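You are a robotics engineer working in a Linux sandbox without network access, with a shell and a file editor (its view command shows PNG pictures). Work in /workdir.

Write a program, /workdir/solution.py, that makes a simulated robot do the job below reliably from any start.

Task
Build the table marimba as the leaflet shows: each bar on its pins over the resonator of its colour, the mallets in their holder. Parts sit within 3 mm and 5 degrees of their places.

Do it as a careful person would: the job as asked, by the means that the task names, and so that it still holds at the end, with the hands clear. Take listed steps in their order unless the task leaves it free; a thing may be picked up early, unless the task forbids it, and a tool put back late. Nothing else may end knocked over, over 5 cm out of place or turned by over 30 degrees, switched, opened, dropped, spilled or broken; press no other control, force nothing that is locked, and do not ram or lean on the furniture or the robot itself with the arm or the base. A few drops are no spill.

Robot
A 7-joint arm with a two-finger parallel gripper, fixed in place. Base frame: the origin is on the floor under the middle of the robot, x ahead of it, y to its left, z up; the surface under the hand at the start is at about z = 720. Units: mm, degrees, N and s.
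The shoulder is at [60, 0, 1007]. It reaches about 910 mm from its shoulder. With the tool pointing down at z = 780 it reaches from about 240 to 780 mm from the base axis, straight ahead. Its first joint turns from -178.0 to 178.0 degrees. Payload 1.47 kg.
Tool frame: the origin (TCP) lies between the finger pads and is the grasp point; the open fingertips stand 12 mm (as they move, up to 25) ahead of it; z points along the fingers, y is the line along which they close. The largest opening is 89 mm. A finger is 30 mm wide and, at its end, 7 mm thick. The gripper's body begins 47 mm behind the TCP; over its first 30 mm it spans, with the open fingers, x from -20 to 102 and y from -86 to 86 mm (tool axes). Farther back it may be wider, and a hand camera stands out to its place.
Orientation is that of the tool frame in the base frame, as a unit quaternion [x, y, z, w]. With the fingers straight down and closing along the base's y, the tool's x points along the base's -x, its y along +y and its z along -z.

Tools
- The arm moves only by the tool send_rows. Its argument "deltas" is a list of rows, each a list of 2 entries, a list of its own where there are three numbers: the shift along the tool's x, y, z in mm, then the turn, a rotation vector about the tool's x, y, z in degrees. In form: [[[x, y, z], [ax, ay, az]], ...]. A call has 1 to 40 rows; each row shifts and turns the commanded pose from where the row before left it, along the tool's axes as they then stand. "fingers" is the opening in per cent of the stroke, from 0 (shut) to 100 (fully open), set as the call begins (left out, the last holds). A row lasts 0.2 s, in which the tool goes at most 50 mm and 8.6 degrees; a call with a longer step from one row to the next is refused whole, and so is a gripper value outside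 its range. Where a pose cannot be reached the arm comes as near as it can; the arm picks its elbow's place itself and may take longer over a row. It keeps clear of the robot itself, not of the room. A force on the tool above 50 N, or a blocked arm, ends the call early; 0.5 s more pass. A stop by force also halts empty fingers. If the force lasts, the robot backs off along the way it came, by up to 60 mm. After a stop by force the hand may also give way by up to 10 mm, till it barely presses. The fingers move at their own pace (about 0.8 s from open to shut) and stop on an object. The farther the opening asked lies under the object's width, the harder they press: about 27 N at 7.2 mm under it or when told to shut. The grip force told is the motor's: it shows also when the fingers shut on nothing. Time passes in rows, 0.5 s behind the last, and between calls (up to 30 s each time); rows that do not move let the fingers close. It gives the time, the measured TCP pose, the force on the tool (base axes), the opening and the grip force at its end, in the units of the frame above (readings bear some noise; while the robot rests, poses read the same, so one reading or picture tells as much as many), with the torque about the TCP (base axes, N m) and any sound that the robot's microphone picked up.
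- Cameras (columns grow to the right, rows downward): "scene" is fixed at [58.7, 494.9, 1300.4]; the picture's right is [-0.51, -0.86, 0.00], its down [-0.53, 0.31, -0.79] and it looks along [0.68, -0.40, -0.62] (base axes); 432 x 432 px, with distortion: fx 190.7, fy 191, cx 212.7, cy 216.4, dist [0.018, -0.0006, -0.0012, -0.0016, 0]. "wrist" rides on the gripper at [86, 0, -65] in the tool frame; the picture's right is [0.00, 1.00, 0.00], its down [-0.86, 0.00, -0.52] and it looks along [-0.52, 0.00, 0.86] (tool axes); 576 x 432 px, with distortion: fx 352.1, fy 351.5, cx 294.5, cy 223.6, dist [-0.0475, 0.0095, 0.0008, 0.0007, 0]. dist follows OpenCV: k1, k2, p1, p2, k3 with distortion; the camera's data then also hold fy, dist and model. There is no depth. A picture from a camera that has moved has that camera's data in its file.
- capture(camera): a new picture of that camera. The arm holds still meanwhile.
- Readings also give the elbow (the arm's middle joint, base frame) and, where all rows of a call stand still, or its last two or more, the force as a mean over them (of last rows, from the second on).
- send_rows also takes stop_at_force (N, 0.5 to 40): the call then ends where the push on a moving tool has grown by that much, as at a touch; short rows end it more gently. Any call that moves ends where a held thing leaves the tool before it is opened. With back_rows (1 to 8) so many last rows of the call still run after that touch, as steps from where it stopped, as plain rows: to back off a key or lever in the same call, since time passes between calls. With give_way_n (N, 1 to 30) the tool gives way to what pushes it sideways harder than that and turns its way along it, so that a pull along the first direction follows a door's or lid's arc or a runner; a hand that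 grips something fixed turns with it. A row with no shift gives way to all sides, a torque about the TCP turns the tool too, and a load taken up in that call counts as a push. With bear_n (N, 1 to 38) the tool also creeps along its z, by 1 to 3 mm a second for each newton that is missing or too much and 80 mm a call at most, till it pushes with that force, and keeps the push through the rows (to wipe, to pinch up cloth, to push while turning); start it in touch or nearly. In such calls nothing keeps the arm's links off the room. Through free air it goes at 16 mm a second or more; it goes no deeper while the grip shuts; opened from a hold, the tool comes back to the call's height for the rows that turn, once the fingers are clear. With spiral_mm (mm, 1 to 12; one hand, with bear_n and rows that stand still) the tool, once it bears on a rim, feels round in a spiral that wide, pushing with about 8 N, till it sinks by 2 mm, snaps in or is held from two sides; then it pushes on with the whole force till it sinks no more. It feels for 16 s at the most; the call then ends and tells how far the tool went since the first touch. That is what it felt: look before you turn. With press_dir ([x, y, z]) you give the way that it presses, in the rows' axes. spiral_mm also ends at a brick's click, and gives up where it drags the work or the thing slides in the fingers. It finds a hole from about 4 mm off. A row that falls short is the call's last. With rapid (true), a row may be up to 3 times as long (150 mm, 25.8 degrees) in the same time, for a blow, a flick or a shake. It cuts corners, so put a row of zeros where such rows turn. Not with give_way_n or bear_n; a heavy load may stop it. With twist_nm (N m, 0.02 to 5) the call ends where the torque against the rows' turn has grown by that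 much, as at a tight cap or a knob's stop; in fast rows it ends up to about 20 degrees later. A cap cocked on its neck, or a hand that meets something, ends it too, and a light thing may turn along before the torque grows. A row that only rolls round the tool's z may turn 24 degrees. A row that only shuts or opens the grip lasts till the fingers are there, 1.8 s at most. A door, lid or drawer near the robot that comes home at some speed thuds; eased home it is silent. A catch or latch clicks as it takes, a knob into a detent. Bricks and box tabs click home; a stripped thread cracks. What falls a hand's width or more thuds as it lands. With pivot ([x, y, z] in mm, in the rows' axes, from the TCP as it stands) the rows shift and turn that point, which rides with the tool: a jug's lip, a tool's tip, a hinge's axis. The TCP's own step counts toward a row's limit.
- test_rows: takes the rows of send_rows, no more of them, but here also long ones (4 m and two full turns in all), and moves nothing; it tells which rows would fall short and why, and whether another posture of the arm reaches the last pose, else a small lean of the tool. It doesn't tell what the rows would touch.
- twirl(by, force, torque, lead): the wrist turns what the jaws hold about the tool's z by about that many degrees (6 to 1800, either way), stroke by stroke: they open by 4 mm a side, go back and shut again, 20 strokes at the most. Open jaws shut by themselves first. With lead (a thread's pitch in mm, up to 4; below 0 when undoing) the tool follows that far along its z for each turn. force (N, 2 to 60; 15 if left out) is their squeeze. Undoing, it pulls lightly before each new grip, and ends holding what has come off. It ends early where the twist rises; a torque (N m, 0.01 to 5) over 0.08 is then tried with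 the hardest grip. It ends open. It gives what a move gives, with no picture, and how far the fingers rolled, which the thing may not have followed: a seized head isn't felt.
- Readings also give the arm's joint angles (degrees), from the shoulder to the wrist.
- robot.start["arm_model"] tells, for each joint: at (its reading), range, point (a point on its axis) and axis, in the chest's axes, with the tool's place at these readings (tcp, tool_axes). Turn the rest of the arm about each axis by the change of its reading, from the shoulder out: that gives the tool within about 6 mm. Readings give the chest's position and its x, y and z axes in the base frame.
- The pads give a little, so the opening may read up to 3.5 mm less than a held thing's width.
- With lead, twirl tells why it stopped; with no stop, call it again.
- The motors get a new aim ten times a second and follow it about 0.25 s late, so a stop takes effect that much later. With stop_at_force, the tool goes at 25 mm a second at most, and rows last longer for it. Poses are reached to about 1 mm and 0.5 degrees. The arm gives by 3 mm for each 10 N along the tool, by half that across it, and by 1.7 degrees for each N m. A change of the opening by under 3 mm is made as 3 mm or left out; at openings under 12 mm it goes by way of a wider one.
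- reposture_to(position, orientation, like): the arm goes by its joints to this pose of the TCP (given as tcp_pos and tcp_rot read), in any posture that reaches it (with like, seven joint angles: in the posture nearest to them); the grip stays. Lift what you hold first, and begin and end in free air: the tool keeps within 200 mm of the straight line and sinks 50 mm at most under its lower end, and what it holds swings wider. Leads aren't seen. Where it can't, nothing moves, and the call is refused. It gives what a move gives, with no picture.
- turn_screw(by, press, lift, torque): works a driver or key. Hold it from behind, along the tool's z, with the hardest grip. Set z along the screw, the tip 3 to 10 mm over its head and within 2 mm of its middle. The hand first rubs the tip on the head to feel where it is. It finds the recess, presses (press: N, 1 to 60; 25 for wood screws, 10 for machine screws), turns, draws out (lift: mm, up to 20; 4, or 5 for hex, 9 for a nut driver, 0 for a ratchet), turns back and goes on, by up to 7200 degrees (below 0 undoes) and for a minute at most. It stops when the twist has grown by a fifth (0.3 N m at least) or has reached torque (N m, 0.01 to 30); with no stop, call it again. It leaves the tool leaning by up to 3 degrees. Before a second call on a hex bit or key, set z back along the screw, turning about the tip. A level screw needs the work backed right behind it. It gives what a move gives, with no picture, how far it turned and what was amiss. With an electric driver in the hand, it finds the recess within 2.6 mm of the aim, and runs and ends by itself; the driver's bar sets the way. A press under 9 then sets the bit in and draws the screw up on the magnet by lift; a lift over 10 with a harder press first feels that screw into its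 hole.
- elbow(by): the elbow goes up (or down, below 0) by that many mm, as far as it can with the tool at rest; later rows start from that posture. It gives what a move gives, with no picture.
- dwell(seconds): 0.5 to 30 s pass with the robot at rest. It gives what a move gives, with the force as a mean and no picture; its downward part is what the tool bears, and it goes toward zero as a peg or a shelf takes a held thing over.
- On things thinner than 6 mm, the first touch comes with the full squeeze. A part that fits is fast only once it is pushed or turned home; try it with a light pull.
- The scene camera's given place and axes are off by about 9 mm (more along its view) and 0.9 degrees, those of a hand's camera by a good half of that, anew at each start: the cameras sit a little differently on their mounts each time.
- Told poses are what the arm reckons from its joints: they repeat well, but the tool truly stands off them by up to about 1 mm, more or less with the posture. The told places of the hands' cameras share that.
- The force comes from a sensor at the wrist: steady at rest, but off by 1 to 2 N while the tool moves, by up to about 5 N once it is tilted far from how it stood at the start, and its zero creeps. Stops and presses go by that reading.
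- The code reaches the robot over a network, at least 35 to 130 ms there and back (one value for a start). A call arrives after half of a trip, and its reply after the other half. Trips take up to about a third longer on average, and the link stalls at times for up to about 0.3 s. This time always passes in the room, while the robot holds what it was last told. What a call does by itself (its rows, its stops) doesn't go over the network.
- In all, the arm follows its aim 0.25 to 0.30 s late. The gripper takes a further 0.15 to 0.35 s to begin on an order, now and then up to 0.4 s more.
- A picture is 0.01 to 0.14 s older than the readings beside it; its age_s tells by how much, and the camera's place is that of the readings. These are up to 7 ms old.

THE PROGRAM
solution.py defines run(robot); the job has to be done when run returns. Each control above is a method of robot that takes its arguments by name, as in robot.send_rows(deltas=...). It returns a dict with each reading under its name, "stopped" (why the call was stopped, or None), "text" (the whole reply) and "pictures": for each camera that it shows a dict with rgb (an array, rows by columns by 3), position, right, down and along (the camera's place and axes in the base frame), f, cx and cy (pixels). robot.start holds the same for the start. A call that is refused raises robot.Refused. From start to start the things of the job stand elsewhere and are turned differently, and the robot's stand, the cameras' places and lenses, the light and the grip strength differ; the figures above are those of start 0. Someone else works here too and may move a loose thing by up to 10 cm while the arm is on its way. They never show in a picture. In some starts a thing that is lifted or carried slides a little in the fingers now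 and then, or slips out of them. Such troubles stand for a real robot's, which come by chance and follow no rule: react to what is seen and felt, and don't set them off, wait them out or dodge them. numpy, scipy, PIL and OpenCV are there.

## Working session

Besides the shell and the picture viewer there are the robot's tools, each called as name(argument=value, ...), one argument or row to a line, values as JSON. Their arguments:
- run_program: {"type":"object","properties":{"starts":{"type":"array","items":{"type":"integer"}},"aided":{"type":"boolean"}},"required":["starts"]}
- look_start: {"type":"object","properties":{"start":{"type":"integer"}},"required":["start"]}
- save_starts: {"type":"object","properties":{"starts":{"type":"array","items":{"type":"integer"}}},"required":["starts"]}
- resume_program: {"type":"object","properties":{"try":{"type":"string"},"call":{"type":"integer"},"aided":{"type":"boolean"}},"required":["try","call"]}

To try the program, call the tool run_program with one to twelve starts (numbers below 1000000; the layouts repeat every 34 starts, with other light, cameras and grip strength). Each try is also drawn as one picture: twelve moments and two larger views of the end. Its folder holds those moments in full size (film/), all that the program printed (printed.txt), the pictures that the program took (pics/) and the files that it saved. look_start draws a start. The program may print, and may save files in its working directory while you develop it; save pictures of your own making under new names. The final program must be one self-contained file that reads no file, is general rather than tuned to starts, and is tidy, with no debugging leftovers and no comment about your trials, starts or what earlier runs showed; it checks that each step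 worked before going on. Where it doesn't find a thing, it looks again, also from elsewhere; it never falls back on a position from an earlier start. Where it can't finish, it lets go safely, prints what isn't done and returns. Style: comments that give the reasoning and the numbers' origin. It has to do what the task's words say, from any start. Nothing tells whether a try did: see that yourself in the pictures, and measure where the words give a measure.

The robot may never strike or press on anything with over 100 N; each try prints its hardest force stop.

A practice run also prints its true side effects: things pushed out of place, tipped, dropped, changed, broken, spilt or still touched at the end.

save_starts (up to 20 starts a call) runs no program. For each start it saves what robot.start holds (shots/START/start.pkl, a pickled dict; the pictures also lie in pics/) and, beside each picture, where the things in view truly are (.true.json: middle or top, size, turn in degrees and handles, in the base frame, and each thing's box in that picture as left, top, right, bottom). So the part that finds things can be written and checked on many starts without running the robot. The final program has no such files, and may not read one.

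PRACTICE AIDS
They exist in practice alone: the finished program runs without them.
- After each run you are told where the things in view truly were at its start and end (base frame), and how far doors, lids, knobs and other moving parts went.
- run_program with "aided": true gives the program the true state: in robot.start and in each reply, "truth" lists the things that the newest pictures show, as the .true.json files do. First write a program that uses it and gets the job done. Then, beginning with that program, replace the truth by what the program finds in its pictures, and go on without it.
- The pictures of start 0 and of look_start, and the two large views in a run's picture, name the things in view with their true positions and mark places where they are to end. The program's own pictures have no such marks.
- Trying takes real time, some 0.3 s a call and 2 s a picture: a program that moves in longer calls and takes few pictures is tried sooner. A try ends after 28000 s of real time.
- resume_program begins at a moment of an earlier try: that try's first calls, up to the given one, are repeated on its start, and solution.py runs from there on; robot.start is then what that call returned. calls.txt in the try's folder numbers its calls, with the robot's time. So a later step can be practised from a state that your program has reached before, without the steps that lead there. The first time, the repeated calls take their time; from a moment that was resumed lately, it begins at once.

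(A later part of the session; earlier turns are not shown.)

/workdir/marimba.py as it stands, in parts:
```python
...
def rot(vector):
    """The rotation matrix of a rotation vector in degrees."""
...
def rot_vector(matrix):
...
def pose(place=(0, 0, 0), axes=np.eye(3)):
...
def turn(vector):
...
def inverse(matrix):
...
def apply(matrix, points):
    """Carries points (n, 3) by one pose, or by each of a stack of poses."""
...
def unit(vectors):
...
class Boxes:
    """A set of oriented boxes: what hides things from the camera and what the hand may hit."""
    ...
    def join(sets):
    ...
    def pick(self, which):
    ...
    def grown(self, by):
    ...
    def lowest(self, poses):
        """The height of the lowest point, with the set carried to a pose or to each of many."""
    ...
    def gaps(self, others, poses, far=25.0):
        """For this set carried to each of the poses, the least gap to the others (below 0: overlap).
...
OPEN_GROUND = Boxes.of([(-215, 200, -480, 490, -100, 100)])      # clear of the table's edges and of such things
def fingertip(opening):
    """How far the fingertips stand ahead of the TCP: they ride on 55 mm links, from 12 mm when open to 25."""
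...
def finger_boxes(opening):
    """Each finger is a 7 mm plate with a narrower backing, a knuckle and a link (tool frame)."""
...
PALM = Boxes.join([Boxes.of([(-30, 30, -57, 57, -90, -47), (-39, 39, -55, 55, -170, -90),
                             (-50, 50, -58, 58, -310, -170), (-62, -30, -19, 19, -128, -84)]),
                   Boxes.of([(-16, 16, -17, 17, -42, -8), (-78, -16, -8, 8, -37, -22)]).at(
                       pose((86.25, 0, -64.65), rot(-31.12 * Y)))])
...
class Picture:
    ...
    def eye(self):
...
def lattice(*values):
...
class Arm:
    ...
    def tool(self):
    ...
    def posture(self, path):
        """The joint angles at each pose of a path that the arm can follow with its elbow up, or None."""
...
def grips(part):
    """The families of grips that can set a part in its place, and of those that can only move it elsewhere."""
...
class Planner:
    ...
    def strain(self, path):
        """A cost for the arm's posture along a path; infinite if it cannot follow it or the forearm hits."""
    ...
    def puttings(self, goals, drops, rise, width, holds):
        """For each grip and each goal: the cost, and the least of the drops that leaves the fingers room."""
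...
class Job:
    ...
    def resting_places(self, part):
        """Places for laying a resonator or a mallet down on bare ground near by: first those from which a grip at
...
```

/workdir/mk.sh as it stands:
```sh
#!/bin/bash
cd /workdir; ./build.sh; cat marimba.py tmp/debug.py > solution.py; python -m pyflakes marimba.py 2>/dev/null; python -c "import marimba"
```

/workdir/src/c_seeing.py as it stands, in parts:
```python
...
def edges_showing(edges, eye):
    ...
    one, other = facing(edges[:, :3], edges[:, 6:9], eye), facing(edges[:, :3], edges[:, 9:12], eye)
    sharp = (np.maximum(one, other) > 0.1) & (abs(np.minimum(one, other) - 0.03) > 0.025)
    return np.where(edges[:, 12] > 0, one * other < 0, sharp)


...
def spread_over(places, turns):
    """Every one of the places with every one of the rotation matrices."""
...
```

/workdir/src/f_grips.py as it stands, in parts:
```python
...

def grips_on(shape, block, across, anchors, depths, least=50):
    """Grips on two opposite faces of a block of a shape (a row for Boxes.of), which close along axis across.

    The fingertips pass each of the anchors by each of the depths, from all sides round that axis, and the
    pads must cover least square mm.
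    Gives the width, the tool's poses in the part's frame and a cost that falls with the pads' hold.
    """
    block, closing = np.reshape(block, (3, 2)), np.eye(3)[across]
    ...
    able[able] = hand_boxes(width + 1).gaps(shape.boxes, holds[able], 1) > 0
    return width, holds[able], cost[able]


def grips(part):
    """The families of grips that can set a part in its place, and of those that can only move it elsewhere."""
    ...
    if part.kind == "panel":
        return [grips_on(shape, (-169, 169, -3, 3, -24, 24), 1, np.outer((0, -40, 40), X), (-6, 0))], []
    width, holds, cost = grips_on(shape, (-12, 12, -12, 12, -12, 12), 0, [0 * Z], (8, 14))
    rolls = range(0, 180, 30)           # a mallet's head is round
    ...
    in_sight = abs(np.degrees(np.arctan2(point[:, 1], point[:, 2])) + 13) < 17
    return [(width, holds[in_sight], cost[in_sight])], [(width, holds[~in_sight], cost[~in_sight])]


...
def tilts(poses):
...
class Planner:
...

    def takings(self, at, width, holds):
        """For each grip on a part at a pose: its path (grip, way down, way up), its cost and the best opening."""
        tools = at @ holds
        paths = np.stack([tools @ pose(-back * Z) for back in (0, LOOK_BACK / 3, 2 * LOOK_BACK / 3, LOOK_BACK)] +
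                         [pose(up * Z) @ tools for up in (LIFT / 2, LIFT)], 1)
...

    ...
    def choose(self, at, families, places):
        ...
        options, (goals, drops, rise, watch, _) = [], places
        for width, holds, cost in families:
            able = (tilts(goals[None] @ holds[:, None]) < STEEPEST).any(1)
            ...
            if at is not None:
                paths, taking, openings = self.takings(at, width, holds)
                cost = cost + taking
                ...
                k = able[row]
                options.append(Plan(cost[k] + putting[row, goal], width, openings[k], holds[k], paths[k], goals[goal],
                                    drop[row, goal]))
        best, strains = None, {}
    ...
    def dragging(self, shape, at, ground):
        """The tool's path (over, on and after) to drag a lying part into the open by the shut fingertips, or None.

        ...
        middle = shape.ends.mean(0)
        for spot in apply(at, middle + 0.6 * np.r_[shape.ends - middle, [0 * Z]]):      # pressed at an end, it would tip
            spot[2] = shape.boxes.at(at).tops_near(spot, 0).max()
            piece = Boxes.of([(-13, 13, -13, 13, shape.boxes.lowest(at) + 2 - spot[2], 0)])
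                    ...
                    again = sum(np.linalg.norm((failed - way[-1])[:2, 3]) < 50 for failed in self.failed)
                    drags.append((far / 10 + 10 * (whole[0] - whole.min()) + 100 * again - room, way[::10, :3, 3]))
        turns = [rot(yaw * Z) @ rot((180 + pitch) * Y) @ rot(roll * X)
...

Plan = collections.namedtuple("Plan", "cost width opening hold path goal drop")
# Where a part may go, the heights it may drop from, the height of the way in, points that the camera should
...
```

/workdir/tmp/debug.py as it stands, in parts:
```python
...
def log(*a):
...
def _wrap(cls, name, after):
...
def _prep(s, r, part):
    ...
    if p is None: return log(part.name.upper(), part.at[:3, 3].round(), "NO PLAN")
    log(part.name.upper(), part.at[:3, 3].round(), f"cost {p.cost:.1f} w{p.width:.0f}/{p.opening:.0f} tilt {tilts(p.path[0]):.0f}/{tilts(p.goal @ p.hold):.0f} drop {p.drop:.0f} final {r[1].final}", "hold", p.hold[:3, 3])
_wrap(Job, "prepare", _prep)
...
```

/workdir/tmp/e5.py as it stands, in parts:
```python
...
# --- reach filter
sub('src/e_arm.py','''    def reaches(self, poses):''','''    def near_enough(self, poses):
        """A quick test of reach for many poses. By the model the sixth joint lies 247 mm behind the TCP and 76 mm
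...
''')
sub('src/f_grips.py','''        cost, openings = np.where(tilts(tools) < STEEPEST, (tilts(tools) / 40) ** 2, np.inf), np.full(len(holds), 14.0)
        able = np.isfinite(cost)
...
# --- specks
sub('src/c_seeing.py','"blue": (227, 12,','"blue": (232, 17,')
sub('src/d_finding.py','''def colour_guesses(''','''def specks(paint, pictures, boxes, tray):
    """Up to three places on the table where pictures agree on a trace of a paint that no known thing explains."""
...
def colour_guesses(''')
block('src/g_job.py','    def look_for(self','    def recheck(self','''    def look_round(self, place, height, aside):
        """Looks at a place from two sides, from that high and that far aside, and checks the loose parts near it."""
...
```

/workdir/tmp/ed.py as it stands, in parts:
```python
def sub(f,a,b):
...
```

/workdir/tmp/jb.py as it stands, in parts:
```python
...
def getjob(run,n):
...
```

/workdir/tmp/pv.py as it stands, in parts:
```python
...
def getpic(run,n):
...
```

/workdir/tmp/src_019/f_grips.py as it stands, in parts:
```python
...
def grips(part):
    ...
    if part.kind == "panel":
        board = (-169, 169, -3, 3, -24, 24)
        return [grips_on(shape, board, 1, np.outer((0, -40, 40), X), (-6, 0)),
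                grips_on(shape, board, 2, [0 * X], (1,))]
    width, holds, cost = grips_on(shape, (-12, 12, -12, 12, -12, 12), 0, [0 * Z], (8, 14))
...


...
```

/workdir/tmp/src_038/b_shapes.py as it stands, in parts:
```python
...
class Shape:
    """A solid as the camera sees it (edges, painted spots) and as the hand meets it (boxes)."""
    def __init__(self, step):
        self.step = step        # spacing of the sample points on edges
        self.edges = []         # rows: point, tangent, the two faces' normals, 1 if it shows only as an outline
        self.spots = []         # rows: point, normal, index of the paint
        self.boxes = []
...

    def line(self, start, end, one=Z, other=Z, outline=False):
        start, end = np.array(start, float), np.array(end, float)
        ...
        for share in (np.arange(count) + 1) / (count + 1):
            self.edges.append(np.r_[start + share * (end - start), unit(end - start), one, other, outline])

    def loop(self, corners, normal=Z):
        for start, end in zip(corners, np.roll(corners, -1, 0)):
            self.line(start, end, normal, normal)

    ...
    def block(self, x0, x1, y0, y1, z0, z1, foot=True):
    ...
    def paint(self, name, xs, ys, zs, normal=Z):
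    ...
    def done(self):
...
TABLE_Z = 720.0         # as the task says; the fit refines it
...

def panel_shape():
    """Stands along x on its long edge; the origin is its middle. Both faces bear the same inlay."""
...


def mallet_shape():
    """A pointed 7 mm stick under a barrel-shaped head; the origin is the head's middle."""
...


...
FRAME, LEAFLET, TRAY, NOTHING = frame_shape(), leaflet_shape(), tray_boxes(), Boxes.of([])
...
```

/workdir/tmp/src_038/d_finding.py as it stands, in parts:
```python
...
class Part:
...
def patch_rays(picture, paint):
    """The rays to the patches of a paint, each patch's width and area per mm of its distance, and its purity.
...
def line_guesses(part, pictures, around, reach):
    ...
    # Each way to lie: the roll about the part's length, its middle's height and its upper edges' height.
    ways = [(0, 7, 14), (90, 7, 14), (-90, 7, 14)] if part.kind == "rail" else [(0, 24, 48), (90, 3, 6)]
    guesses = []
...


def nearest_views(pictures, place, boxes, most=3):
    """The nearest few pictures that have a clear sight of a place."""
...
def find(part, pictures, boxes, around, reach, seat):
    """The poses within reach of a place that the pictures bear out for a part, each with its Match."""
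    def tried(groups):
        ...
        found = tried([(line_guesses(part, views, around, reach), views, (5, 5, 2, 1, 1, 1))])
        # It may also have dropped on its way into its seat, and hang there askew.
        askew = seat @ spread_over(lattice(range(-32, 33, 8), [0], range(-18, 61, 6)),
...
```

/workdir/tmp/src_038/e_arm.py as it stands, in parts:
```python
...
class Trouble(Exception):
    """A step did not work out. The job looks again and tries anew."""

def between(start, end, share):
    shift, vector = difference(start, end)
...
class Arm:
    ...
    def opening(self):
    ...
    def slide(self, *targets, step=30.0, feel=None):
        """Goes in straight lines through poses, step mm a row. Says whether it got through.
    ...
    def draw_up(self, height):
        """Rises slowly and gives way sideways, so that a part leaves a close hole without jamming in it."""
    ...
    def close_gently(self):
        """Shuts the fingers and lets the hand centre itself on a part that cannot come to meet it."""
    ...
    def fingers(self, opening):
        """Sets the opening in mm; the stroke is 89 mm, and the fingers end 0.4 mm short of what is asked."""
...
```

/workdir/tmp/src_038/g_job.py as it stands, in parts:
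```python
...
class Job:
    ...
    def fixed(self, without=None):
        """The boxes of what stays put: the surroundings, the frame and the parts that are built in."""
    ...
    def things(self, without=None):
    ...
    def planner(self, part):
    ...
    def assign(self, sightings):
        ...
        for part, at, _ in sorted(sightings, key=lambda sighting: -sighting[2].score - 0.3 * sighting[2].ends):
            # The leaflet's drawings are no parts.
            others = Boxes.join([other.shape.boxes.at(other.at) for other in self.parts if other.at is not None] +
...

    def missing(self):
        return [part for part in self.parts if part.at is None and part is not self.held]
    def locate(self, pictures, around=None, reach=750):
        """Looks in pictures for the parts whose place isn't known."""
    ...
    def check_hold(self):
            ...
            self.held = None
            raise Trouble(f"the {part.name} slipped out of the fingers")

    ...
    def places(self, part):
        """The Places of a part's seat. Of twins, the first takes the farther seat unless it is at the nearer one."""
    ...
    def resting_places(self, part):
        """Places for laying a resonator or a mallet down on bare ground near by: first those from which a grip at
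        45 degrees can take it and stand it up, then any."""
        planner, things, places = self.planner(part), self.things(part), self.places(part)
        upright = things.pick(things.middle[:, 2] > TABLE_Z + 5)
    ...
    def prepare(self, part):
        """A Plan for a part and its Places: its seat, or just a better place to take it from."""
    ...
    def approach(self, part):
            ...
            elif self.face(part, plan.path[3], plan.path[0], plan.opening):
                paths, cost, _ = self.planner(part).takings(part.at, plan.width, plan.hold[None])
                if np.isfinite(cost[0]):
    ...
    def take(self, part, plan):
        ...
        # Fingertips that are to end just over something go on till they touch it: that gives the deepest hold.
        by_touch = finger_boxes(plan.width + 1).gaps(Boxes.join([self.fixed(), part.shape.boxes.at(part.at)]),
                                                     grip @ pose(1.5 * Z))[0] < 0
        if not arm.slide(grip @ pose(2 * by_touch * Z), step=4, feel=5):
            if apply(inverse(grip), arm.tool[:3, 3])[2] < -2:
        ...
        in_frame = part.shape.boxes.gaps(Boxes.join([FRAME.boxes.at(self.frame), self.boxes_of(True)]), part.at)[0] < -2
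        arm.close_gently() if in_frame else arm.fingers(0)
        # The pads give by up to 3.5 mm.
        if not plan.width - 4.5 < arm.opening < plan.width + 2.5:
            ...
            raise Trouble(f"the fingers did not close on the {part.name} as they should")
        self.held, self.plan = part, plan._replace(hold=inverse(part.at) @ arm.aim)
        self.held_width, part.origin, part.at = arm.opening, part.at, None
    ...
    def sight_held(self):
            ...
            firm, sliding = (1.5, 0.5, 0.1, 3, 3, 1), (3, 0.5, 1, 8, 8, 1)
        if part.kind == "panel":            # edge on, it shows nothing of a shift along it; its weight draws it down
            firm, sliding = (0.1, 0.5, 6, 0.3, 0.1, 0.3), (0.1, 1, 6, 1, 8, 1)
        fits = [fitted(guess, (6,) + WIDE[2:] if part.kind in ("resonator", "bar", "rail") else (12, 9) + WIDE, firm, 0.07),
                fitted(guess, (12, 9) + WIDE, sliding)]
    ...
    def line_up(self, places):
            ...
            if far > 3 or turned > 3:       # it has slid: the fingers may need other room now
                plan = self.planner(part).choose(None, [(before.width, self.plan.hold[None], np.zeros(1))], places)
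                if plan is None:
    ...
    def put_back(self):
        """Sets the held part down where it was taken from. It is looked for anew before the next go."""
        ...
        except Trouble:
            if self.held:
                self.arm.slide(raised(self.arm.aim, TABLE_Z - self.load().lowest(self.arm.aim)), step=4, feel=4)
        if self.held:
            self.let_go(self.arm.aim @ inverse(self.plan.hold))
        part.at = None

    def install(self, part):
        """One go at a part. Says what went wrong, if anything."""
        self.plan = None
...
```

View /workdir/tmp/o.png

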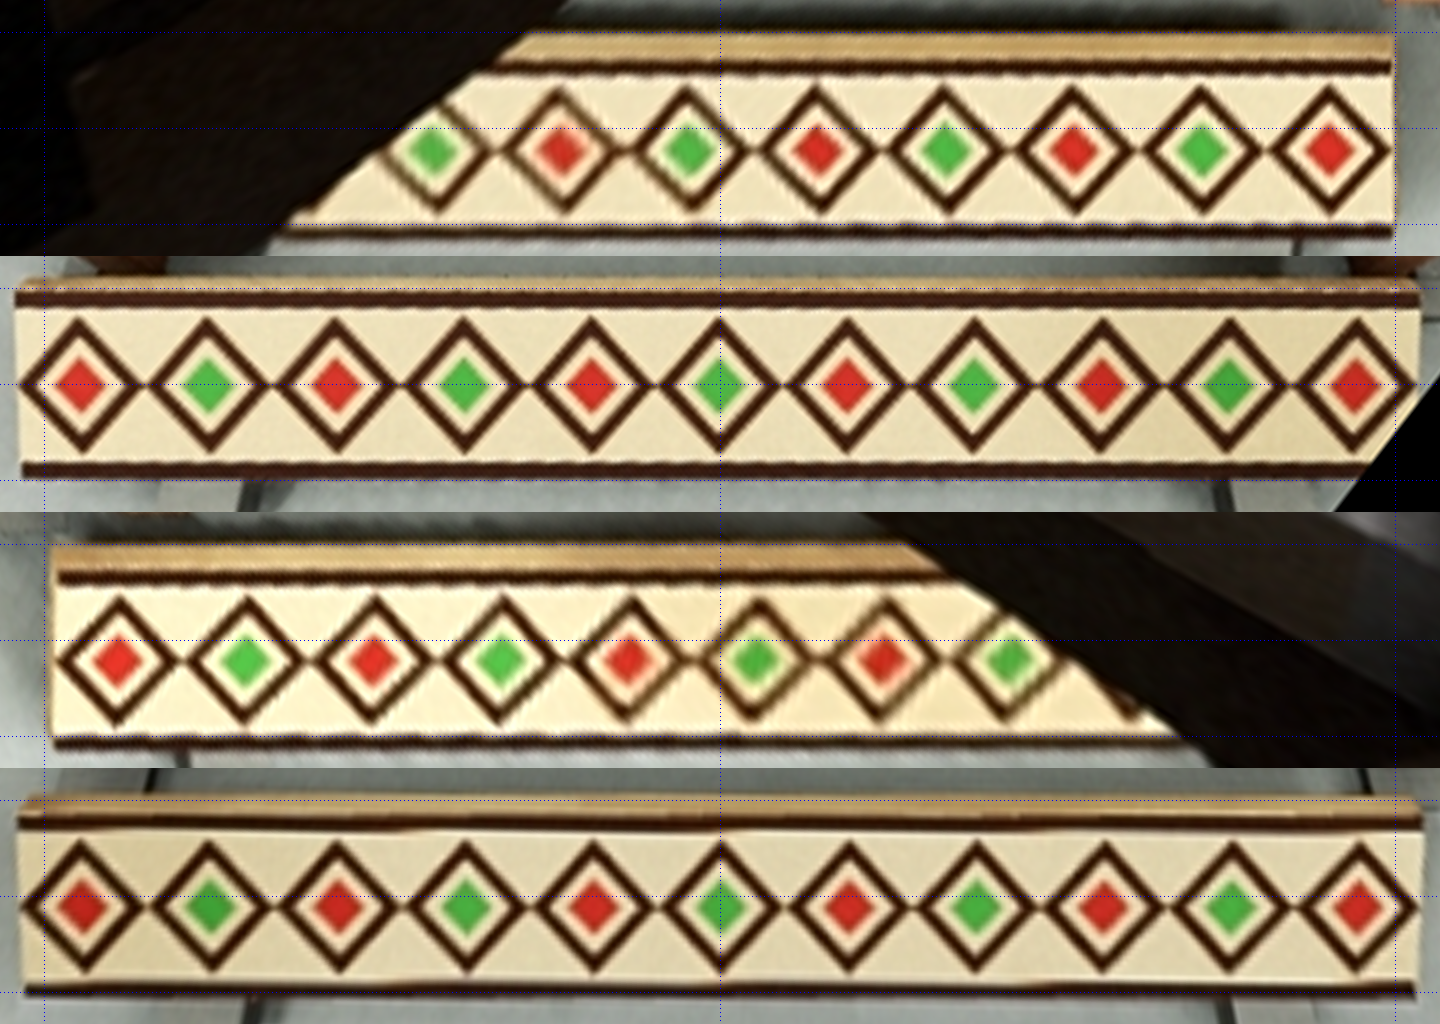

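```bash
cd /workdir/tmp && export OMP_NUM_THREADS=1 OPENBLAS_NUM_THREADS=1 && cat > e1.py <<'E'
from ed import *
sub('src/b_shapes.py',"""        self.edges = []         # rows: point, tangent, the two faces' normals, 1 if it shows only as an outline
""","""        self.edges = []         # rows: point, tangent, the two faces' normals, 1 if only an outline, least facing
""")
sub('src/b_shapes.py',"""    def line(self, start, end, one=Z, other=Z, outline=False):""","""    def line(self, start, end, one=Z, other=Z, outline=False, least=0.1):""")
sub('src/b_shapes.py',"""unit(end - start), one, other, outline])""","""unit(end - start), one, other, outline, least])""")
sub('src/b_shapes.py',"""    def loop(self, corners, normal=Z):
        for start, end in zip(corners, np.roll(corners, -1, 0)):
            self.line(start, end, normal, normal)""","""    def loop(self, corners, normal=Z, least=0.1):
        for start, end in zip(corners, np.roll(corners, -1, 0)):
            self.line(start, end, normal, normal, least=least)""")
block('src/b_shapes.py',"def panel_shape():","def mallet_shape",'''DIAMONDS = 30.7     # the pitch of the inlay's eleven diamonds, which are red and green by turns


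def panel_shape():
    """Stands along x on its long edge; the origin is its middle. Both faces bear the same inlay."""
    shape = Shape(8)
    shape.block(-168.9, 168.9, -3.05, 3.05, -24, 24)
    diamond = np.array([(6.2, 0, 0), (0, 0, 7.2), (-6.2, 0, 0), (0, 0, -7.2)])
    for side in (1, -1):
        shape.paint("pale", np.linspace(-160, 160, 12), [0], [side * 24], side * Z)
        for x in np.arange(-5, 6) * DIAMONDS:       # seen at less than some 35 degrees, the inlay is a blur
            shape.loop(diamond + (x, side * 3.05, 0), side * Y, least=0.55)
        for z in (-20.1, 20.1):
            shape.line((-168.9, side * 3.05, z), (168.9, side * 3.05, z), side * Y, side * Y, least=0.55)
    shape.length, shape.ends = 338, np.outer((167, -167), X)
    return shape.done()


''')
sub('src/c_seeing.py',"(np.maximum(one, other) > 0.1) &","(np.maximum(one, other) > edges[:, 13]) &")
sub('src/d_finding.py',"""    ways = [(0, 7, 14), (90, 7, 14), (-90, 7, 14)] if part.kind == "rail" else [(0, 24, 48), (90, 3, 6)]""",
"""    ways = [(0, 7, 14), (90, 7, 14), (-90, 7, 14)] if part.kind == "rail" else [(0, 24, 48)]""")
sub('src/d_finding.py',"""def nearest_views(""",'''def inlay_guesses(part, pictures):
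    """Poses of a toppled panel: any two green patches in a picture may be neighbours among its five green diamonds."""
    guesses = [np.zeros((0, 4, 4))]
    for picture in pictures:
        rays, widths = patch_rays(picture, "green")[:2]
        rays = [ray for k, ray in enumerate(rays) if widths[k] < 0.07 and not (rays[:k] @ ray > 0.9999).any()]
        for (one, other), slant in itertools.product(itertools.combinations(rays, 2), np.radians(range(-40, 41, 5))):
            sight = unit(one + other)
            along = np.cos(slant) * unit(other - one) + np.sin(slant) * sight
            depth = 2 * DIAMONDS * np.cos(slant) / np.linalg.norm(other - one)
            middle = picture.eye + depth * sight + DIAMONDS * np.sin(slant) ** 2 * 0
            if abs(along[2]) < 0.5 and TABLE_Z < middle[2] < TABLE_Z + 160:
                level = unit(np.cross(Z, along))
                rolls = [np.c_[along, level, np.cross(along, level)] @ rot(roll * X) for roll in range(25, 156, 13)]
                guesses.append(spread_over(middle - 3 * Z + DIAMONDS * np.outer((-3, -1, 1, 3), along), rolls))
    guesses = np.concatenate(guesses)
    return guesses[part.shape.boxes.lowest(guesses) > TABLE_Z - 6]


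def nearest_views(''')
sub('src/d_finding.py',""" + DIAMONDS * np.sin(slant) ** 2 * 0""","")
sub('src/d_finding.py',"""        # It may also have dropped on its way""","""        if part.kind == "panel":
            found += tried([(inlay_guesses(part, views), views, (2, 2, 3, 4, 4, 1))])
        # It may also have dropped on its way""")
block('src/g_job.py',"            # The leaflet's drawings are no parts.","    def missing(self)","""            # No part lies inside another, the tray or the leaflet, whose drawings look like parts.
            others = Boxes.join([other.shape.boxes.at(other.at) for other in self.parts if other.at is not None] +
                                [TRAY.pick([1]).at(self.tray)] +
                                ([] if self.leaflet is None else [LEAFLET.boxes.at(self.leaflet).grown(-4)]))
            others = others.pick(others.half[:, 0] > 2)         # a bar may well be on its pins
            if part.at is None and part.shape.boxes.gaps(others, at)[0] > -4:
                part.at = at

""")
E
python e1.py; cd ..; ./mk.sh; cd tmp; cat > t58.py <<'E'
from jb import *
import time
j,p,st=getjob('038_start115',52)
part=j.p['panel'];part.at=None
for ns in ((40,41,42),(46,47),range(48,56),(52,),(150,151,152),(156,157,158)):
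    pics=[getpic('/workdir/runs/038_start115',k)[0] for k in ns];t=time.time()
    print(list(ns),len(inlay_guesses(part,pics[:5])))
    r=find(part,pics,j.things(),j.frame[:3,3],250,j.places(part).goals[0])
    for at,m in sorted(r,key=lambda x:-x[1].score-.3*x[1].ends)[:3]:
        l=inverse(j.tray)@at
        print('  ',l[:3,3].round(1),l[:3,0].round(3),l[:3,2].round(2),round(m.edges,2),round(m.ends,2),round(m.paint,2),m.count,round(time.time()-t))
E
python t58.py
```

```text
[40, 41, 42] 2286
   [-108.5   -9.    38.7] [0. 1. 0.] [ 0.73 -0.    0.68] 0.99 0.86 1.0 583 5
   [-108.5   -9.    38.7] [0. 1. 0.] [ 0.73 -0.    0.68] 0.99 0.86 1.0 583 5
   [-108.5   -9.    38.7] [0. 1. 0.] [ 0.73 -0.    0.68] 0.98 0.84 1.0 583 5
[46, 47] 1761
   [-108.4   -8.8   40.1] [0. 1. 0.] [ 0.72 -0.    0.69] 0.99 0.87 1.0 442 4
   [-108.4   -8.8   40.1] [0. 1. 0.] [ 0.72 -0.    0.69] 0.99 0.87 1.0 442 4
   [-108.4   -8.8   40.1] [0. 1. 0.] [ 0.72 -0.    0.69] 0.99 0.87 1.0 442 4
[48, 49, 50, 51, 52, 53, 54, 55] 3128
   [-108.5   -8.9   39.8] [-0. -1.  0.] [-0.73  0.   -0.68] 0.99 0.92 1.0 816 7
   [-108.5   -8.9   39.8] [-0. -1.  0.] [-0.73 -0.   -0.68] 0.99 0.92 1.0 816 7
   [-108.5   -8.9   39.8] [-0. -1.  0.] [-0.73  0.   -0.68] 0.99 0.92 1.0 816 7
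[52] 1232
   [-108.3   -8.6   40.2] [ 0. -1. -0.] [-0.73 -0.   -0.69] 0.99 0.86 1.0 268 2
   [-108.3   -8.6   40.2] [ 0. -1. -0.] [-0.73  0.   -0.69] 0.99 0.86 1.0 268 2
   [-108.3   -8.6   40.2] [ 0. -1. -0.] [-0.73 -0.   -0.69] 0.99 0.86 1.0 268 2
[150, 151, 152] 1833
   [-102.7   -9.7   26.2] [-0. -1. -0.] [-0.95  0.    0.32] 0.87 0.86 1.0 653 5
   [-102.7   -9.7   26.2] [-0. -1. -0.] [-0.95  0.    0.32] 0.87 0.86 1.0 653 5
   [-102.7   -9.7   26.2] [-0. -1. -0.] [-0.95  0.    0.32] 0.87 0.86 1.0 653 5
[156, 157, 158] 1912
   [-102.6   -9.    24.6] [-0.01 -1.    0.  ] [-0.95  0.01  0.32] 0.93 0.86 1.0 647 5
   [-102.6   -9.    24.6] [-0.01 -1.    0.  ] [-0.95  0.01  0.32] 0.93 0.86 1.0 647 5
   [-102.6   -9.    24.6] [-0.01 -1.    0.  ] [-0.95  0.01  0.32] 0.93 0.86 1.0 647 5
```

```bash
cd /workdir/tmp && export OMP_NUM_THREADS=1 OPENBLAS_NUM_THREADS=1 && cat > e1.py <<'E'
from ed import *
f='src/f_grips.py'
sub(f,"""

def grips_on(""","""
# A family of grips: their width, the tool's poses in the part's frame, their costs and, if the fingers are to come
# at a slant to the faces, the width and the tool's offset that they start from.
Grips = collections.namedtuple("Grips", "width holds cost slant", defaults=[None])
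# Where a part may go, the heights it may drop from, the height of the way in, points that the camera should
# see from there, and whether that is its seat.
Places = collections.namedtuple("Places", "goals drops rise watch final")
Plan = collections.namedtuple("Plan", "cost width opening hold slant path goal drop")


def grips_on(""")
block(f,'Plan = collections.namedtuple("Plan", "cost width opening hold path goal drop")',None,"")
s=open('/workdir/'+f).read().rstrip('\n')+'\n\n\n';open('/workdir/'+f,'w').write(s)
sub(f,"""    pads must cover least square mm.
    Gives the width, the tool's poses in the part's frame and a cost that falls with the pads' hold.
""","""    pads must cover least square mm. The cost falls with the pads' hold.
""")
sub(f,'''    return width, holds[able], cost[able]

''','''    return Grips(width, holds[able], cost[able])


def scoops():
    """Grips that stand a toppled panel up. One pad meets its raised edge, that deep, and the other fingertip its
    upper face; as they shut and rise, that tip rides up the face and turns the panel square to the pads."""
    families, along = [], np.array((0, -22, 22, -45, 45, -75, 75))
    for (depth, degrees), side in itertools.product(((16, 20), (16, 35), (16, 48), (13, 58), (9, 50), (9, 66)), (1, -1)):
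        holds = spread_over(lattice(along, [0], [24 - depth + fingertip(6)]), [rot(180 * X), rot(180 * Y)])
        width = (6 + depth * np.sin(np.radians(degrees))) / np.cos(np.radians(degrees))
        edge = pose((0, -3 * side, fingertip(6) - depth))
        offset = edge @ turn(side * degrees * X) @ inverse(edge) @ pose(
            (0, side * (width / 2 - 3), fingertip(6) - fingertip(width)))
        cost = np.tile(np.repeat((along / 45) ** 2, 2), 2) + 40 / depth + degrees / 20
        families.append(Grips(6, np.concatenate([holds, turn(180 * X) @ holds]), cost, (width, offset)))
    return families

''')
sub(f,"""        return [grips_on(shape, (-169, 169, -3, 3, -24, 24), 1, np.outer((0, -40, 40), X), (-6, 0))], []
    width, holds, cost = grips_on(""","""        board, along = (-169, 169, -3, 3, -24, 24), np.outer((0, -40, 40), X)
        return [grips_on(shape, board, 1, along, (-6, 0))] + scoops(), [grips_on(shape, board, 2, along, (2, 6))]
    width, holds, cost, _ = grips_on(""")
sub(f,"return [(width, holds[in_sight], cost[in_sight])], [(width, holds[~in_sight], cost[~in_sight])]","return [Grips(width, holds[in_sight], cost[in_sight])], [Grips(width, holds[~in_sight], cost[~in_sight])]")
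sub(f,'''    def takings(self, at, width, holds):
        """For each grip on a part at a pose: its path (grip, way down, way up), its cost and the best opening."""
        tools = at @ holds
''','''    def takings(self, at, width, holds, slant):
        """For each grip on a part at a pose: its path (grip, way down, way up), its cost and the best opening."""
        width, offset = slant or (width, np.eye(4))
        tools = at @ holds @ offset
''')
sub(f,"for width, holds, cost in families:","for width, holds, cost, slant in families:")
sub(f,"self.takings(at, width, holds)","self.takings(at, width, holds, slant)")
sub(f,"""                options.append(Plan(cost[k] + putting[row, goal], width, openings[k], holds[k], paths[k], goals[goal],
                                    drop[row, goal]))""","""                options.append(Plan(cost[k] + putting[row, goal], width, openings[k], holds[k], slant, paths[k],
                                    goals[goal], drop[row, goal]))""")
sub(f,"""        for spot in apply(at, middle + 0.6 * np.r_[shape.ends - middle, [0 * Z]]):      # pressed at an end, it would tip
""","""        # Pressed at an end, a part may tip; a bar that lies nearly level has to risk it, if only its end is in reach.
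        shares = (0, 0.6, -0.6) + ((1.7, -1.7) if shape.ends[0, 0] and abs(at[2, 0]) < 0.05 else ())
        for share in shares:
            spot = apply(at, np.clip(middle + share * (shape.ends[0] - middle), *shape.corners[[0, -1]] * 0.85))
""")
sub(f,"""                    drags.append((far / 10 + 10 * (whole[0] - whole.min()) + 100 * again - room, way[::10, :3, 3]))""",
"""                    drags.append((far / 10 + 10 * (whole[0] - whole.min()) + 100 * again - room, way[::10, :3, 3]))""")
g='src/g_job.py'
sub(g,"""        45 degrees can take it and stand it up, then any.\"\"\"
""","""        45 degrees can take it and stand it up, then any. The panel is laid on its clips, with its middle 6 mm past
        them: it tips, and raises an edge.\"\"\"
        if part.kind == "panel":
            turns = [rot(yaw * Z) @ rot(roll * X) for yaw, roll in lattice((-90, 90), (-90, 90))]
            return [Places(self.tray @ spread_over([(-108, -5, 27.5)], turns), (0, 4), 30, [], False)]
""")
sub(g,"Places for laying a resonator or a mallet down on bare ground near by: first those from which a grip at","Places to lay a part down in. A resonator or a mallet goes on bare ground near by, best where a grip at")
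sub(g,"45 degrees can take it and stand it up, then any. The panel","45 degrees can take it and stand it up. The panel")
sub(g,"takings(part.at, plan.width, plan.hold[None])","takings(part.at, plan.width, plan.hold[None], plan.slant)")
sub(g,"[(before.width, self.plan.hold[None], np.zeros(1))], places)","[Grips(before.width, self.plan.hold[None], np.zeros(1))], places)")
block(g,"        by_touch = finger_boxes(","        if not arm.slide(grip @ pose(2","""        by_touch = not plan.slant and finger_boxes(plan.width + 1).gaps(
            Boxes.join([self.fixed(), part.shape.boxes.at(part.at)]), grip @ pose(1.5 * Z))[0] < 0
""")
sub(g,"""        arm.close_gently() if in_frame else arm.fingers(0)
""","""        arm.close_gently() if in_frame or plan.slant else arm.fingers(0)
        if plan.slant:
            arm.draw_up(30)
""")
sub(g,"""plan._replace(hold=inverse(part.at) @ arm.aim)""","""plan if plan.slant else plan._replace(hold=inverse(part.at) @ arm.aim)""")
sub('src/e_arm.py','''def between(''','''class Dropped(Trouble):
    """The held part has slipped out of the fingers."""


def between(''')
sub(g,'''            raise Trouble(f"the {part.name} slipped out of the fingers")''','''            raise Dropped(f"the {part.name} slipped out of the fingers")''')
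sub(g,'''    def install(self, part):
        """One go at a part. Says what went wrong, if anything."""''','''    def install(self, part, retries=4):
        """One go at a part, and at once another if it drops: where it fell, it may be in the way of the next."""''')
sub(g,'''            if self.held:
                self.put_back()

    def build''','''            if self.held:
                self.put_back()
            if isinstance(trouble, Dropped) and retries:
                self.install(part, retries - 1)

    def build''')
E
python e1.py; cd ..; ./mk.sh; cat tmp/res.py tmp/x_panel.py tmp/x_stop.py; cd tmp;  cat > t59.py <<'E'
from jb import *
import time
j,p,st=getjob('038_start115',52)
part=j.p['panel']
for x,z,lean in ((-108.5,39.8,47),(-102.7,26.2,-71),(-124,27,90),(-124,33,0),(-108,25,-75),(-110,22,70),(-190,45,90),(-260,3,90),(0,140.5,90),(-140,33,-55),(-100,20,-78),(-142,24,-70)):
    part.at=j.tray@pose((x,-5,z),rot(lean*Y)@rot(90*Z));t=time.time()
    pl,places=j.prepare(part)
    print(x,z,lean,pl and (round(pl.cost,1),pl.width,round(pl.opening),pl.slant and rot_vector(pl.slant[1][:3,:3]).round(),pl.hold[:3,3].round(),tilts(pl.path[0]).round(),places.final),round(time.time()-t,1))
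j,p,st=getjob('038_start116',101);part=j.p['red bar']
pics=[getpic('/workdir/runs/038_start116',k)[0] for k in range(87,95)]
part.at=None;j.locate(pics);print(inverse(j.tray)@part.at)
r=j.planner(part).dragging(part.shape,part.at,OPEN_GROUND.at(j.tray));print(r is not None and (inverse(j.tray)@r)[:,:3].round(1))
E
python t59.py
```

```text
"""res.py RUN PIC [extra.py]: solution.py that resumes just before that picture, with the Job's state of then."""
import sys,pickle,glob,os,re,numpy as np
run=glob.glob(f'/workdir/runs/{sys.argv[1]}*')[0];n=int(sys.argv[2]);start=re.search(r'start(\d+)',run).group(1)
calls=[l.split() for l in open(run+'/calls.txt') if l.strip() and l.split()[0].isdigit()]
caps=[int(c[0]) for c in calls if c[-1]=='capture']
st=pickle.load(open(f'{run}/p{n:03}.pkl','rb'));first=pickle.load(open(f'{run}/p010.pkl','rb'))
S=pickle.load(open(f'/workdir/shots/{int(start)%34}/start.pkl','rb'))
L=lambda a:None if a is None else np.asarray(a).tolist()
state=dict(scene=L(S['pictures']['scene']['position']),model={k:L(v) if not isinstance(v,str) else v for k,v in S['arm_model'].items()},chest=L(S['chest position']),E=L(st['E']),frame=L(st['frame']),tray=L(first['frame']),leaflet=L(st['leaflet']),parts=[(a,L(b),c) for a,b,c in st['parts']],aim=L(st['aim']),mount=L(st['mount']),miss=L(st['miss']),ov=run)
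os.system('/workdir/mk.sh')
open('/workdir/solution.py','a').write(f'''
_ST={state!r};_OV=False
_A=lambda a: None if a is None else np.array(a)
def _resumed(self):
    self.mount_error,self.frame,self.tray,self.leaflet=(_A(_ST[k]) for k in ("E","frame","tray","leaflet"))
    pool=list(self.parts)
    for name,at,done in _ST["parts"]:
        part=[p for p in pool if p.name==name][0];pool.remove(part);part.at,part.done=_A(at),done
    self.arm.aim=_A(_ST["aim"]);self.arm.mount=_A(_ST["mount"]);self.arm.miss=_A(_ST["miss"])
    for v in ((180,0,0),(0,180,0),(130,0,0),(0,130,0),(127,127,0),(127,-127,0))*4:
        self.arm.comparisons.append(np.c_[rot(v),X,Y,rot(v)@(self.arm.mount@inverse(MOUNT))[:3,3]+self.arm.miss])
    if _OV: self.overview=self.look_all_over()
Job.find_the_frame=_resumed
_loc=Job.locate
Job.locate=lambda s,pics,*a: pics and _loc(s,pics,*a)
_laf=Job.look_at_frame;_inst=Job.install;_sts=Job.sits
def _inst2(s,part):
    if not part.done: Job.look_at_frame=_laf;Job.sits=_sts
    return _inst(s,part)
Job.install=_inst2;Job.look_at_frame=lambda s:[];Job.sits=lambda *a:True
_run9=run
def run(robot):
    robot.start["arm_model"]=_ST["model"];robot.start["chest position"]=_ST["chest"];robot.start["pictures"]=dict(scene=dict(position=_ST["scene"]))
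    _run9(robot)
'''+(open(sys.argv[3]).read() if len(sys.argv)>3 else ''))
print(os.path.basename(run),'call',caps[n-1]-1)
_res0=Job.find_the_frame
def _res1(s):
    _res0(s)
    for p in s.parts:
        if p.kind=="panel": p.seen=p.at[:3,3];p.at=None;p.done=False
Job.find_the_frame=_res1
_ap=Job.approach
def _ap2(s,part):
    if part.kind=="rail": raise SystemExit
    return _ap(s,part)
Job.approach=_ap2
_run5=run
def run(robot):
    try: _run5(robot)
    except SystemExit: pass

_put3=Job.put
def _put4(s,places):
    _put3(s,places)
    if places.final: raise SystemExit
Job.put=_put4
_run5=run
def run(robot):
    try: _run5(robot)
    except SystemExit: pass
-108.5 39.8 47 (np.float64(5.4), 6, 41, array([48.,  0.,  0.]), array([ 0.,  0., 33.]), np.float64(1.0), True) 0.5
-102.7 26.2 -71 (np.float64(9.0), 6, 49, array([-66.,   0.,   0.]), array([ 0.,  0., 40.]), np.float64(5.0), True) 0.4
-124 27 90 None 0.3
-124 33 0 (np.float64(0.9), np.int64(6), 20, None, array([-4.,  0., 25.]), np.float64(10.0), True) 0.8
-108 25 -75 None 0.4
-110 22 70 (np.float64(8.6), 6, 49, array([66.,  0.,  0.]), array([ 0.,  0., 40.]), np.float64(4.0), True) 0.1
-190 45 90 (np.float64(9.9), 6, 39, array([58.,  0.,  0.]), array([-22.,   0.,  36.]), np.float64(32.0), True) 0.2
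-260 3 90 None 0.1
0 140.5 90 (np.float64(8.9), 6, 49, array([66.,  0.,  0.]), array([ 0.,  0., 40.]), np.float64(24.0), True) 0.1
-140 33 -55 (np.float64(8.4), 6, 46, array([-58.,   0.,   0.]), array([-22.,   0.,  36.]), np.float64(3.0), True) 0.3
-100 20 -78 None 0.3
-142 24 -70 None 0.1
[[  0.02  -0.92   0.38 119.15]
 [  1.     0.02   0.   -63.09]
 [ -0.01   0.38   0.92  11.27]
 [  0.     0.     0.     1.  ]]
[[[   1.     0.    -0.   118. ]
  [   0.    -0.8    0.6 -152.5]
  [   0.    -0.6   -0.8   91.6]]

 [[   1.     0.    -0.   118. ]
  [   0.    -0.8    0.6 -152.5]
  [   0.    -0.6   -0.8   46.6]]

 [[   1.     0.    -0.   118. ]
  [   0.    -0.8    0.6 -252.5]
  [   0.    -0.6   -0.8   46.6]]]
```

```bash
cd /workdir/tmp && export OMP_NUM_THREADS=1 OPENBLAS_NUM_THREADS=1 && cat > t60.py <<'E'
from jb import *
j,p,st=getjob('038_start115',52)
part=j.p['panel'];G,S=grips(part)
print([(q.name,apply(inverse(j.tray),q.at[:3,3]).round()) for q in j.parts if q.kind=='rail'])
for x,z,lean in ((-108,25,-75),(-124,27,90),(-260,3,90)):
    part.at=j.tray@pose((x,-5,z),rot(lean*Y)@rot(90*Z));pl=j.planner(part);print(x,z,lean)
    for g in G[1:]+S:
        paths,c,o=pl.takings(part.at,g.width,g.holds,g.slant)
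        if np.isfinite(c).any():
            k=c.argmin();places=j.places(part) if g.slant else j.resting_places(part)[0]
            put=pl.puttings(places.goals,places.drops,places.rise,g.width,g.holds[[k]])[0]
            print('  ',g.width,g.slant and round(g.slant[0]),np.isfinite(c).sum(),c.min().round(1),put.min().round(1),pl.strain(paths[k][[0,3,5]]),tilts(paths[k][0]).round(), g.holds[k][:3,3].round())
E
python t60.py
```

```text
[('rail', array([-210.,   -5.,   16.])), ('rail', array([-168.,   -5.,   16.]))]
-108 25 -75
   6 27 2 6.3 0.0 inf 27.0 [-22.   0.  33.]
   6 27 2 6.3 0.0 inf 27.0 [-22.   0.  33.]
   6 32 7 1.9 0.0 inf 17.0 [-22.   0.  36.]
   6 32 7 1.9 0.0 inf 17.0 [-22.   0.  36.]
   6 20 2 2.2 0.0 inf 25.0 [-22.   0.  40.]
   6 20 2 2.2 0.0 inf 25.0 [-22.   0.  40.]
   6 35 7 0.5 0.0 inf 9.0 [-75.   0.  40.]
   6 35 7 0.5 0.0 inf 9.0 [-75.   0.  40.]
-124 27 90
-260 3 90
```

```bash
cd /workdir/tmp && export OMP_NUM_THREADS=1 OPENBLAS_NUM_THREADS=1 && cat > t60.py <<'E'
from jb import *
j,p,st=getjob('038_start115',52)
part=j.p['panel'];G,S=grips(part)
print(len(S[0].holds),S[0].width)
part.at=j.tray@pose((-124,-5,27),rot(90*Y)@rot(90*Z));pl=j.planner(part)
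g=S[0];t=part.at@g.holds;k=np.argsort(tilts(t)+abs(g.holds[:,0,3])/100)[:4];print(tilts(t)[k],apply(inverse(j.tray),t[k,:3,3]))
for o in (48,55):
  for b in (finger_boxes(o),PALM.grown(3)): print(b.gaps(pl.fixed,t[k]),b.gaps(pl.loose,t[k]))
part.at=j.tray@pose((-108,-5,25),rot(-75*Y)@rot(90*Z))
for g in G[-2:]:
    paths,c,o=pl.takings(part.at,g.width,g.holds,g.slant)
    for k in np.nonzero(np.isfinite(c))[0][:3]:
        print(paths[k][0][:3].round(2),[j.arm.posture(paths[k][[i]]) for i in (0,3,5)])
E
python t60.py
```

```text
692 48
[0. 0. 0. 0.] [[-124.     -5.     44.29]
 [-124.     -5.     44.29]
 [-124.     -5.     48.29]
 [-124.     -5.     48.29]]
[12. 12. 16. 16.] [5.82 5.82 5.82 5.82]
[25. 25. 25. 25.] [25. 25. 25. 25.]
[13.12 13.12 17.12 17.12] [2.32 2.32 2.43 2.43]
[25. 25. 25. 25.] [25. 25. 25. 25.]
[[ -0.     0.99   0.16 457.51]
 [  1.     0.     0.   -39.35]
 [ -0.     0.16  -0.99 766.36]] [None, array([[ -6.06,  -8.03,   0.  , 152.18,   2.1 ,  26.92, -97.93]]), array([[ -5.76,  -0.94,   0.  , 150.94,   2.49,  21.07, -98.08]])]
[[ -0.     0.99   0.16 457.54]
 [  1.     0.     0.   -61.35]
 [ -0.     0.16  -0.99 766.36]] [None, array([[  -9.4 ,   -7.47,    0.  ,  151.55,    3.22,   27.08, -102.23]]), array([[  -8.95,   -0.46,    0.  ,  150.31,    3.8 ,   21.3 , -102.45]])]
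[[ -0.     0.99   0.16 457.48]
 [  1.     0.     0.   -17.35]
 [ -0.     0.16  -0.99 766.36]] [None, array([[ -2.68,  -8.36,   0.  , 152.54,   0.95,  26.83, -93.57]]), array([[ -2.54,  -1.22,   0.  , 151.3 ,   1.12,  20.93, -93.64]])]
[[  0.    -0.99   0.16 457.51]
 [ -1.    -0.     0.   -39.35]
 [  0.    -0.16  -0.99 766.36]] [None, array([[ -6.07,  -8.04,   0.  , 152.19,   2.1 ,  26.92,  82.06]]), array([[ -5.77,  -0.95,   0.  , 150.95,   2.49,  21.06,  81.9 ]])]
[[  0.    -0.99   0.16 457.54]
 [ -1.    -0.     0.   -61.35]
 [  0.    -0.16  -0.99 766.36]] [None, array([[ -9.41,  -7.47,   0.  , 151.55,   3.22,  27.07,  77.76]]), array([[ -8.96,  -0.46,   0.  , 150.32,   3.81,  21.3 ,  77.53]])]
[[  0.    -0.99   0.16 457.48]
 [ -1.    -0.     0.   -17.35]
 [  0.    -0.16  -0.99 766.36]] [None, array([[ -2.69,  -8.37,   0.  , 152.55,   0.95,  26.83,  86.42]]), array([[ -2.55,  -1.23,   0.  , 151.31,   1.13,  20.93,  86.35]])]
```

```bash
cd /workdir/tmp && export OMP_NUM_THREADS=1 OPENBLAS_NUM_THREADS=1 && cat > e1.py <<'E'
from ed import *
f='src/f_grips.py'
block(f,"def scoops():","def grips(part)",'''def scoops():
    """Grips that stand a toppled panel up. One pad meets its raised edge, that deep, and the other fingertip its
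    upper face; as they shut and rise, that tip rides up the face and turns the panel square to the pads."""
    families, along = [], np.array((0, -22, 22, -45, 45, -68, 68))
    alike = spread_over(np.outer(along, X), [rot(180 * axis) for axis in (0 * X, X, Y, Z)])
    for (depth, slant), side, pitch in itertools.product(((16, 20), (16, 35), (16, 48), (13, 58), (10, 50), (10, 65)),
                                                         (1, -1), (0, 20, -20)):
        corner = pose((0, 0, 24 - depth), rot((180 + pitch) * Y)) @ pose((13 * np.sign(pitch), 0, -fingertip(6)))
        width = (6 + depth * np.sin(np.radians(slant))) / np.cos(np.radians(slant))
        edge = pose((0, -3 * side, 24))
        start = edge @ turn(-side * slant * X) @ inverse(edge) @ pose(side * (width / 2 - 3) * Y) @ corner
        offset = inverse(corner) @ start @ pose((fingertip(6) - fingertip(width)) * Z)
        cost = np.repeat((along / 45) ** 2, 4) + (40 + abs(pitch)) / depth + slant / 20
        families.append(Grips(6, alike @ corner, cost, (width, offset)))
    return families


''')
sub(f,"""        board, along = (-169, 169, -3, 3, -24, 24), np.outer((0, -40, 40), X)
        return [grips_on(shape, board, 1, along, (-6, 0))] + scoops(), [grips_on(shape, board, 2, along, (2, 6))]""",
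"""        board = (-169, 169, -3, 3, -24, 24)
        return ([grips_on(shape, board, 1, np.outer((0, -40, 40), X), (-6, 0))] + scoops(),
                [grips_on(shape, board, 2, np.outer((0, -22, 22, -68, 68), X), (2, 6))])""")
E
python e1.py; cd ..; ./mk.sh; cd tmp; cat > t59.py <<'E'
from jb import *
import time
sh=panel_shape()
for g in scoops()[12:18]:
    w,T=g.slant;print(round(w,1),[finger_boxes(w).pick([k]).gaps(sh.boxes,g.holds[0]@T)[0].round(1) for k in (0,1,6,7)],finger_boxes(6).lowest(g.holds[0]).round(1),end=';')
print()
for run in ('038_start115','038_start123'):
  j,p,st=getjob(run,52 if '115' in run else 20)
  part=j.p['panel'];print(j.frame[:3,3])
  for q in j.parts:
      if q.kind=='resonator': q.at,q.done=j.places(q).goals[0],True
  for x,z,lean in ((-108.5,39.8,47),(-102.7,26.2,-71),(-124,27,90),(-124,33,0),(-108,25,-75),(-108,22,-62),(-110,22,70),(-190,45,90),(-275,3,90),(0,140.5,90),(-140,33,-55),(-100,20,-78),(-138,24,-70)):
    part.at=j.tray@pose((x,-5,z),rot(lean*Y)@rot(90*Z));t=time.time()
    pl,places=j.prepare(part)
    print(x,z,lean,pl and f'c{pl.cost:.1f} w{pl.width}/{pl.opening:.0f} {pl.slant and rot_vector(pl.slant[1][:3,:3]).round()} {pl.hold[:3,3].round()} tilt {tilts(pl.path[0]):.0f} {places.final}',round(time.time()-t,1))
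E
python t59.py
```

```text
26.7 [np.float64(1.8), np.float64(-0.1), np.float64(-0.0), np.float64(10.0)] 8.0;26.7 [np.float64(0.9), np.float64(-0.0), np.float64(-0.0), np.float64(3.5)] 8.0;26.7 [np.float64(0.9), np.float64(-0.1), np.float64(-0.0), np.float64(3.5)] 8.0;26.7 [np.float64(-0.0), np.float64(10.0), np.float64(1.8), np.float64(-0.1)] 8.0;26.7 [np.float64(-0.0), np.float64(3.5), np.float64(0.9), np.float64(-0.0)] 8.0;26.7 [np.float64(-0.0), np.float64(3.5), np.float64(0.9), np.float64(-0.1)] 8.0;
[574.85 -33.93 719.8 ]
-108.5 39.8 47 c5.4 w6/41 [48.  0. -0.] [-0.  0. 33.] tilt 1 True 0.9
-102.7 26.2 -71 c9.0 w6/46 [-55.   0.  20.] [ 4.  0. 39.] tilt 24 True 0.8
-124 27 90 c4.5 w48/62 None [22. 21.  0.] tilt 0 False 0.6
-124 33 0 c0.9 w6/20 None [-4.  0. 25.] tilt 10 True 1.1
-108 25 -75 c10.6 w6/46 [-55.   0.  20.] [-18.   0.  39.] tilt 26 True 0.8
-108 22 -62 c7.4 w6/46 [-58.   0.   0.] [-0.  0. 36.] tilt 4 True 0.7
-110 22 70 c8.3 w6/43 [65.  0. -0.] [-0.  0. 39.] tilt 5 True 0.2
-190 45 90 c9.8 w6/50 [65.  0. -0.] [-22.   0.  39.] tilt 25 True 0.3
-275 3 90 None 0.3
0 140.5 90 c8.8 w6/50 [65.  0. -0.] [-0.  0. 39.] tilt 25 True 0.3
-140 33 -55 c8.4 w6/46 [-58.   0.   0.] [-22.   0.  36.] tilt 3 True 0.4
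-100 20 -78 c12.2 w6/50 [-61.  -0.  22.] [ 4.  0. 42.] tilt 24 True 0.4
-138 24 -70 None 0.3
[474.57  65.04 719.22]
-108.5 39.8 47 c5.6 w6/41 [-48.   0.   0.] [ 0. -0. 33.] tilt 1 True 0.8
-102.7 26.2 -71 c9.0 w6/46 [ 55.   0. -20.] [-4.  0. 39.] tilt 24 True 0.9
-124 27 90 c4.9 w48/62 None [22. 21.  0.] tilt 0 False 1.7
-124 33 0 c1.0 w6/20 None [ 4.  0. 25.] tilt 10 True 1.1
-108 25 -75 c10.5 w6/46 [ 55.   0. -20.] [18.  0. 39.] tilt 26 True 0.9
-108 22 -62 c8.1 w6/50 [65.  0. -0.] [ 0. -0. 39.] tilt 3 True 0.8
-110 22 70 c8.5 w6/43 [-65.   0.   0.] [ 0. -0. 39.] tilt 5 True 0.2
-190 45 90 c9.9 w6/50 [-65.   0.   0.] [22. -0. 39.] tilt 25 True 0.4
-275 3 90 None 0.3
0 140.5 90 c8.7 w6/50 [-65.   0.   0.] [ 0. -0. 39.] tilt 25 True 0.4
-140 33 -55 c8.6 w6/46 [58.  0. -0.] [22. -0. 36.] tilt 3 True 0.3
-100 20 -78 c12.2 w6/50 [ 61.  -0. -22.] [-4.  0. 42.] tilt 24 True 0.5
-138 24 -70 None 0.3
```

```bash
cd /workdir && export OMP_NUM_THREADS=1 OPENBLAS_NUM_THREADS=1 && sed -i 's/def _inst2(s,part):/def _inst2(s,part,*a):/; s/return _inst(s,part)/return _inst(s,part,*a)/' tmp/res.py && sed -i 's/if p.kind=="panel": p.seen=p.at\[:3,3\];/if p.kind=="panel": p.seen=s.frame[:3,3]-100*X;/' tmp/x_panel.py && sed -i 's/ w{p.width:.0f}\/{p.opening:.0f} tilt/ w{p.width:.0f}\/{p.opening:.0f}{" SCOOP" if p.slant else ""} tilt/; s/{" SCOOP" if p.slant else ""}/{(p.slant is not None) * chr(83)}/' tmp/debug.py && cat >> tmp/debug.py <<'E'
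_wrap(Arm, "close_gently", lambda s, r: log("  closed gently", s.opening, s.tool[:3, 3], "F", s.reading["force"]))
_wrap(Arm, "draw_up", lambda s, r, h: log("  drew up", round(h), s.opening, s.tool[:3, 3], "F", s.reading["force"]))
E
python tmp/res.py 038_start115 46 tmp/x_panel.py
```

```text
038_start115 call 200
```

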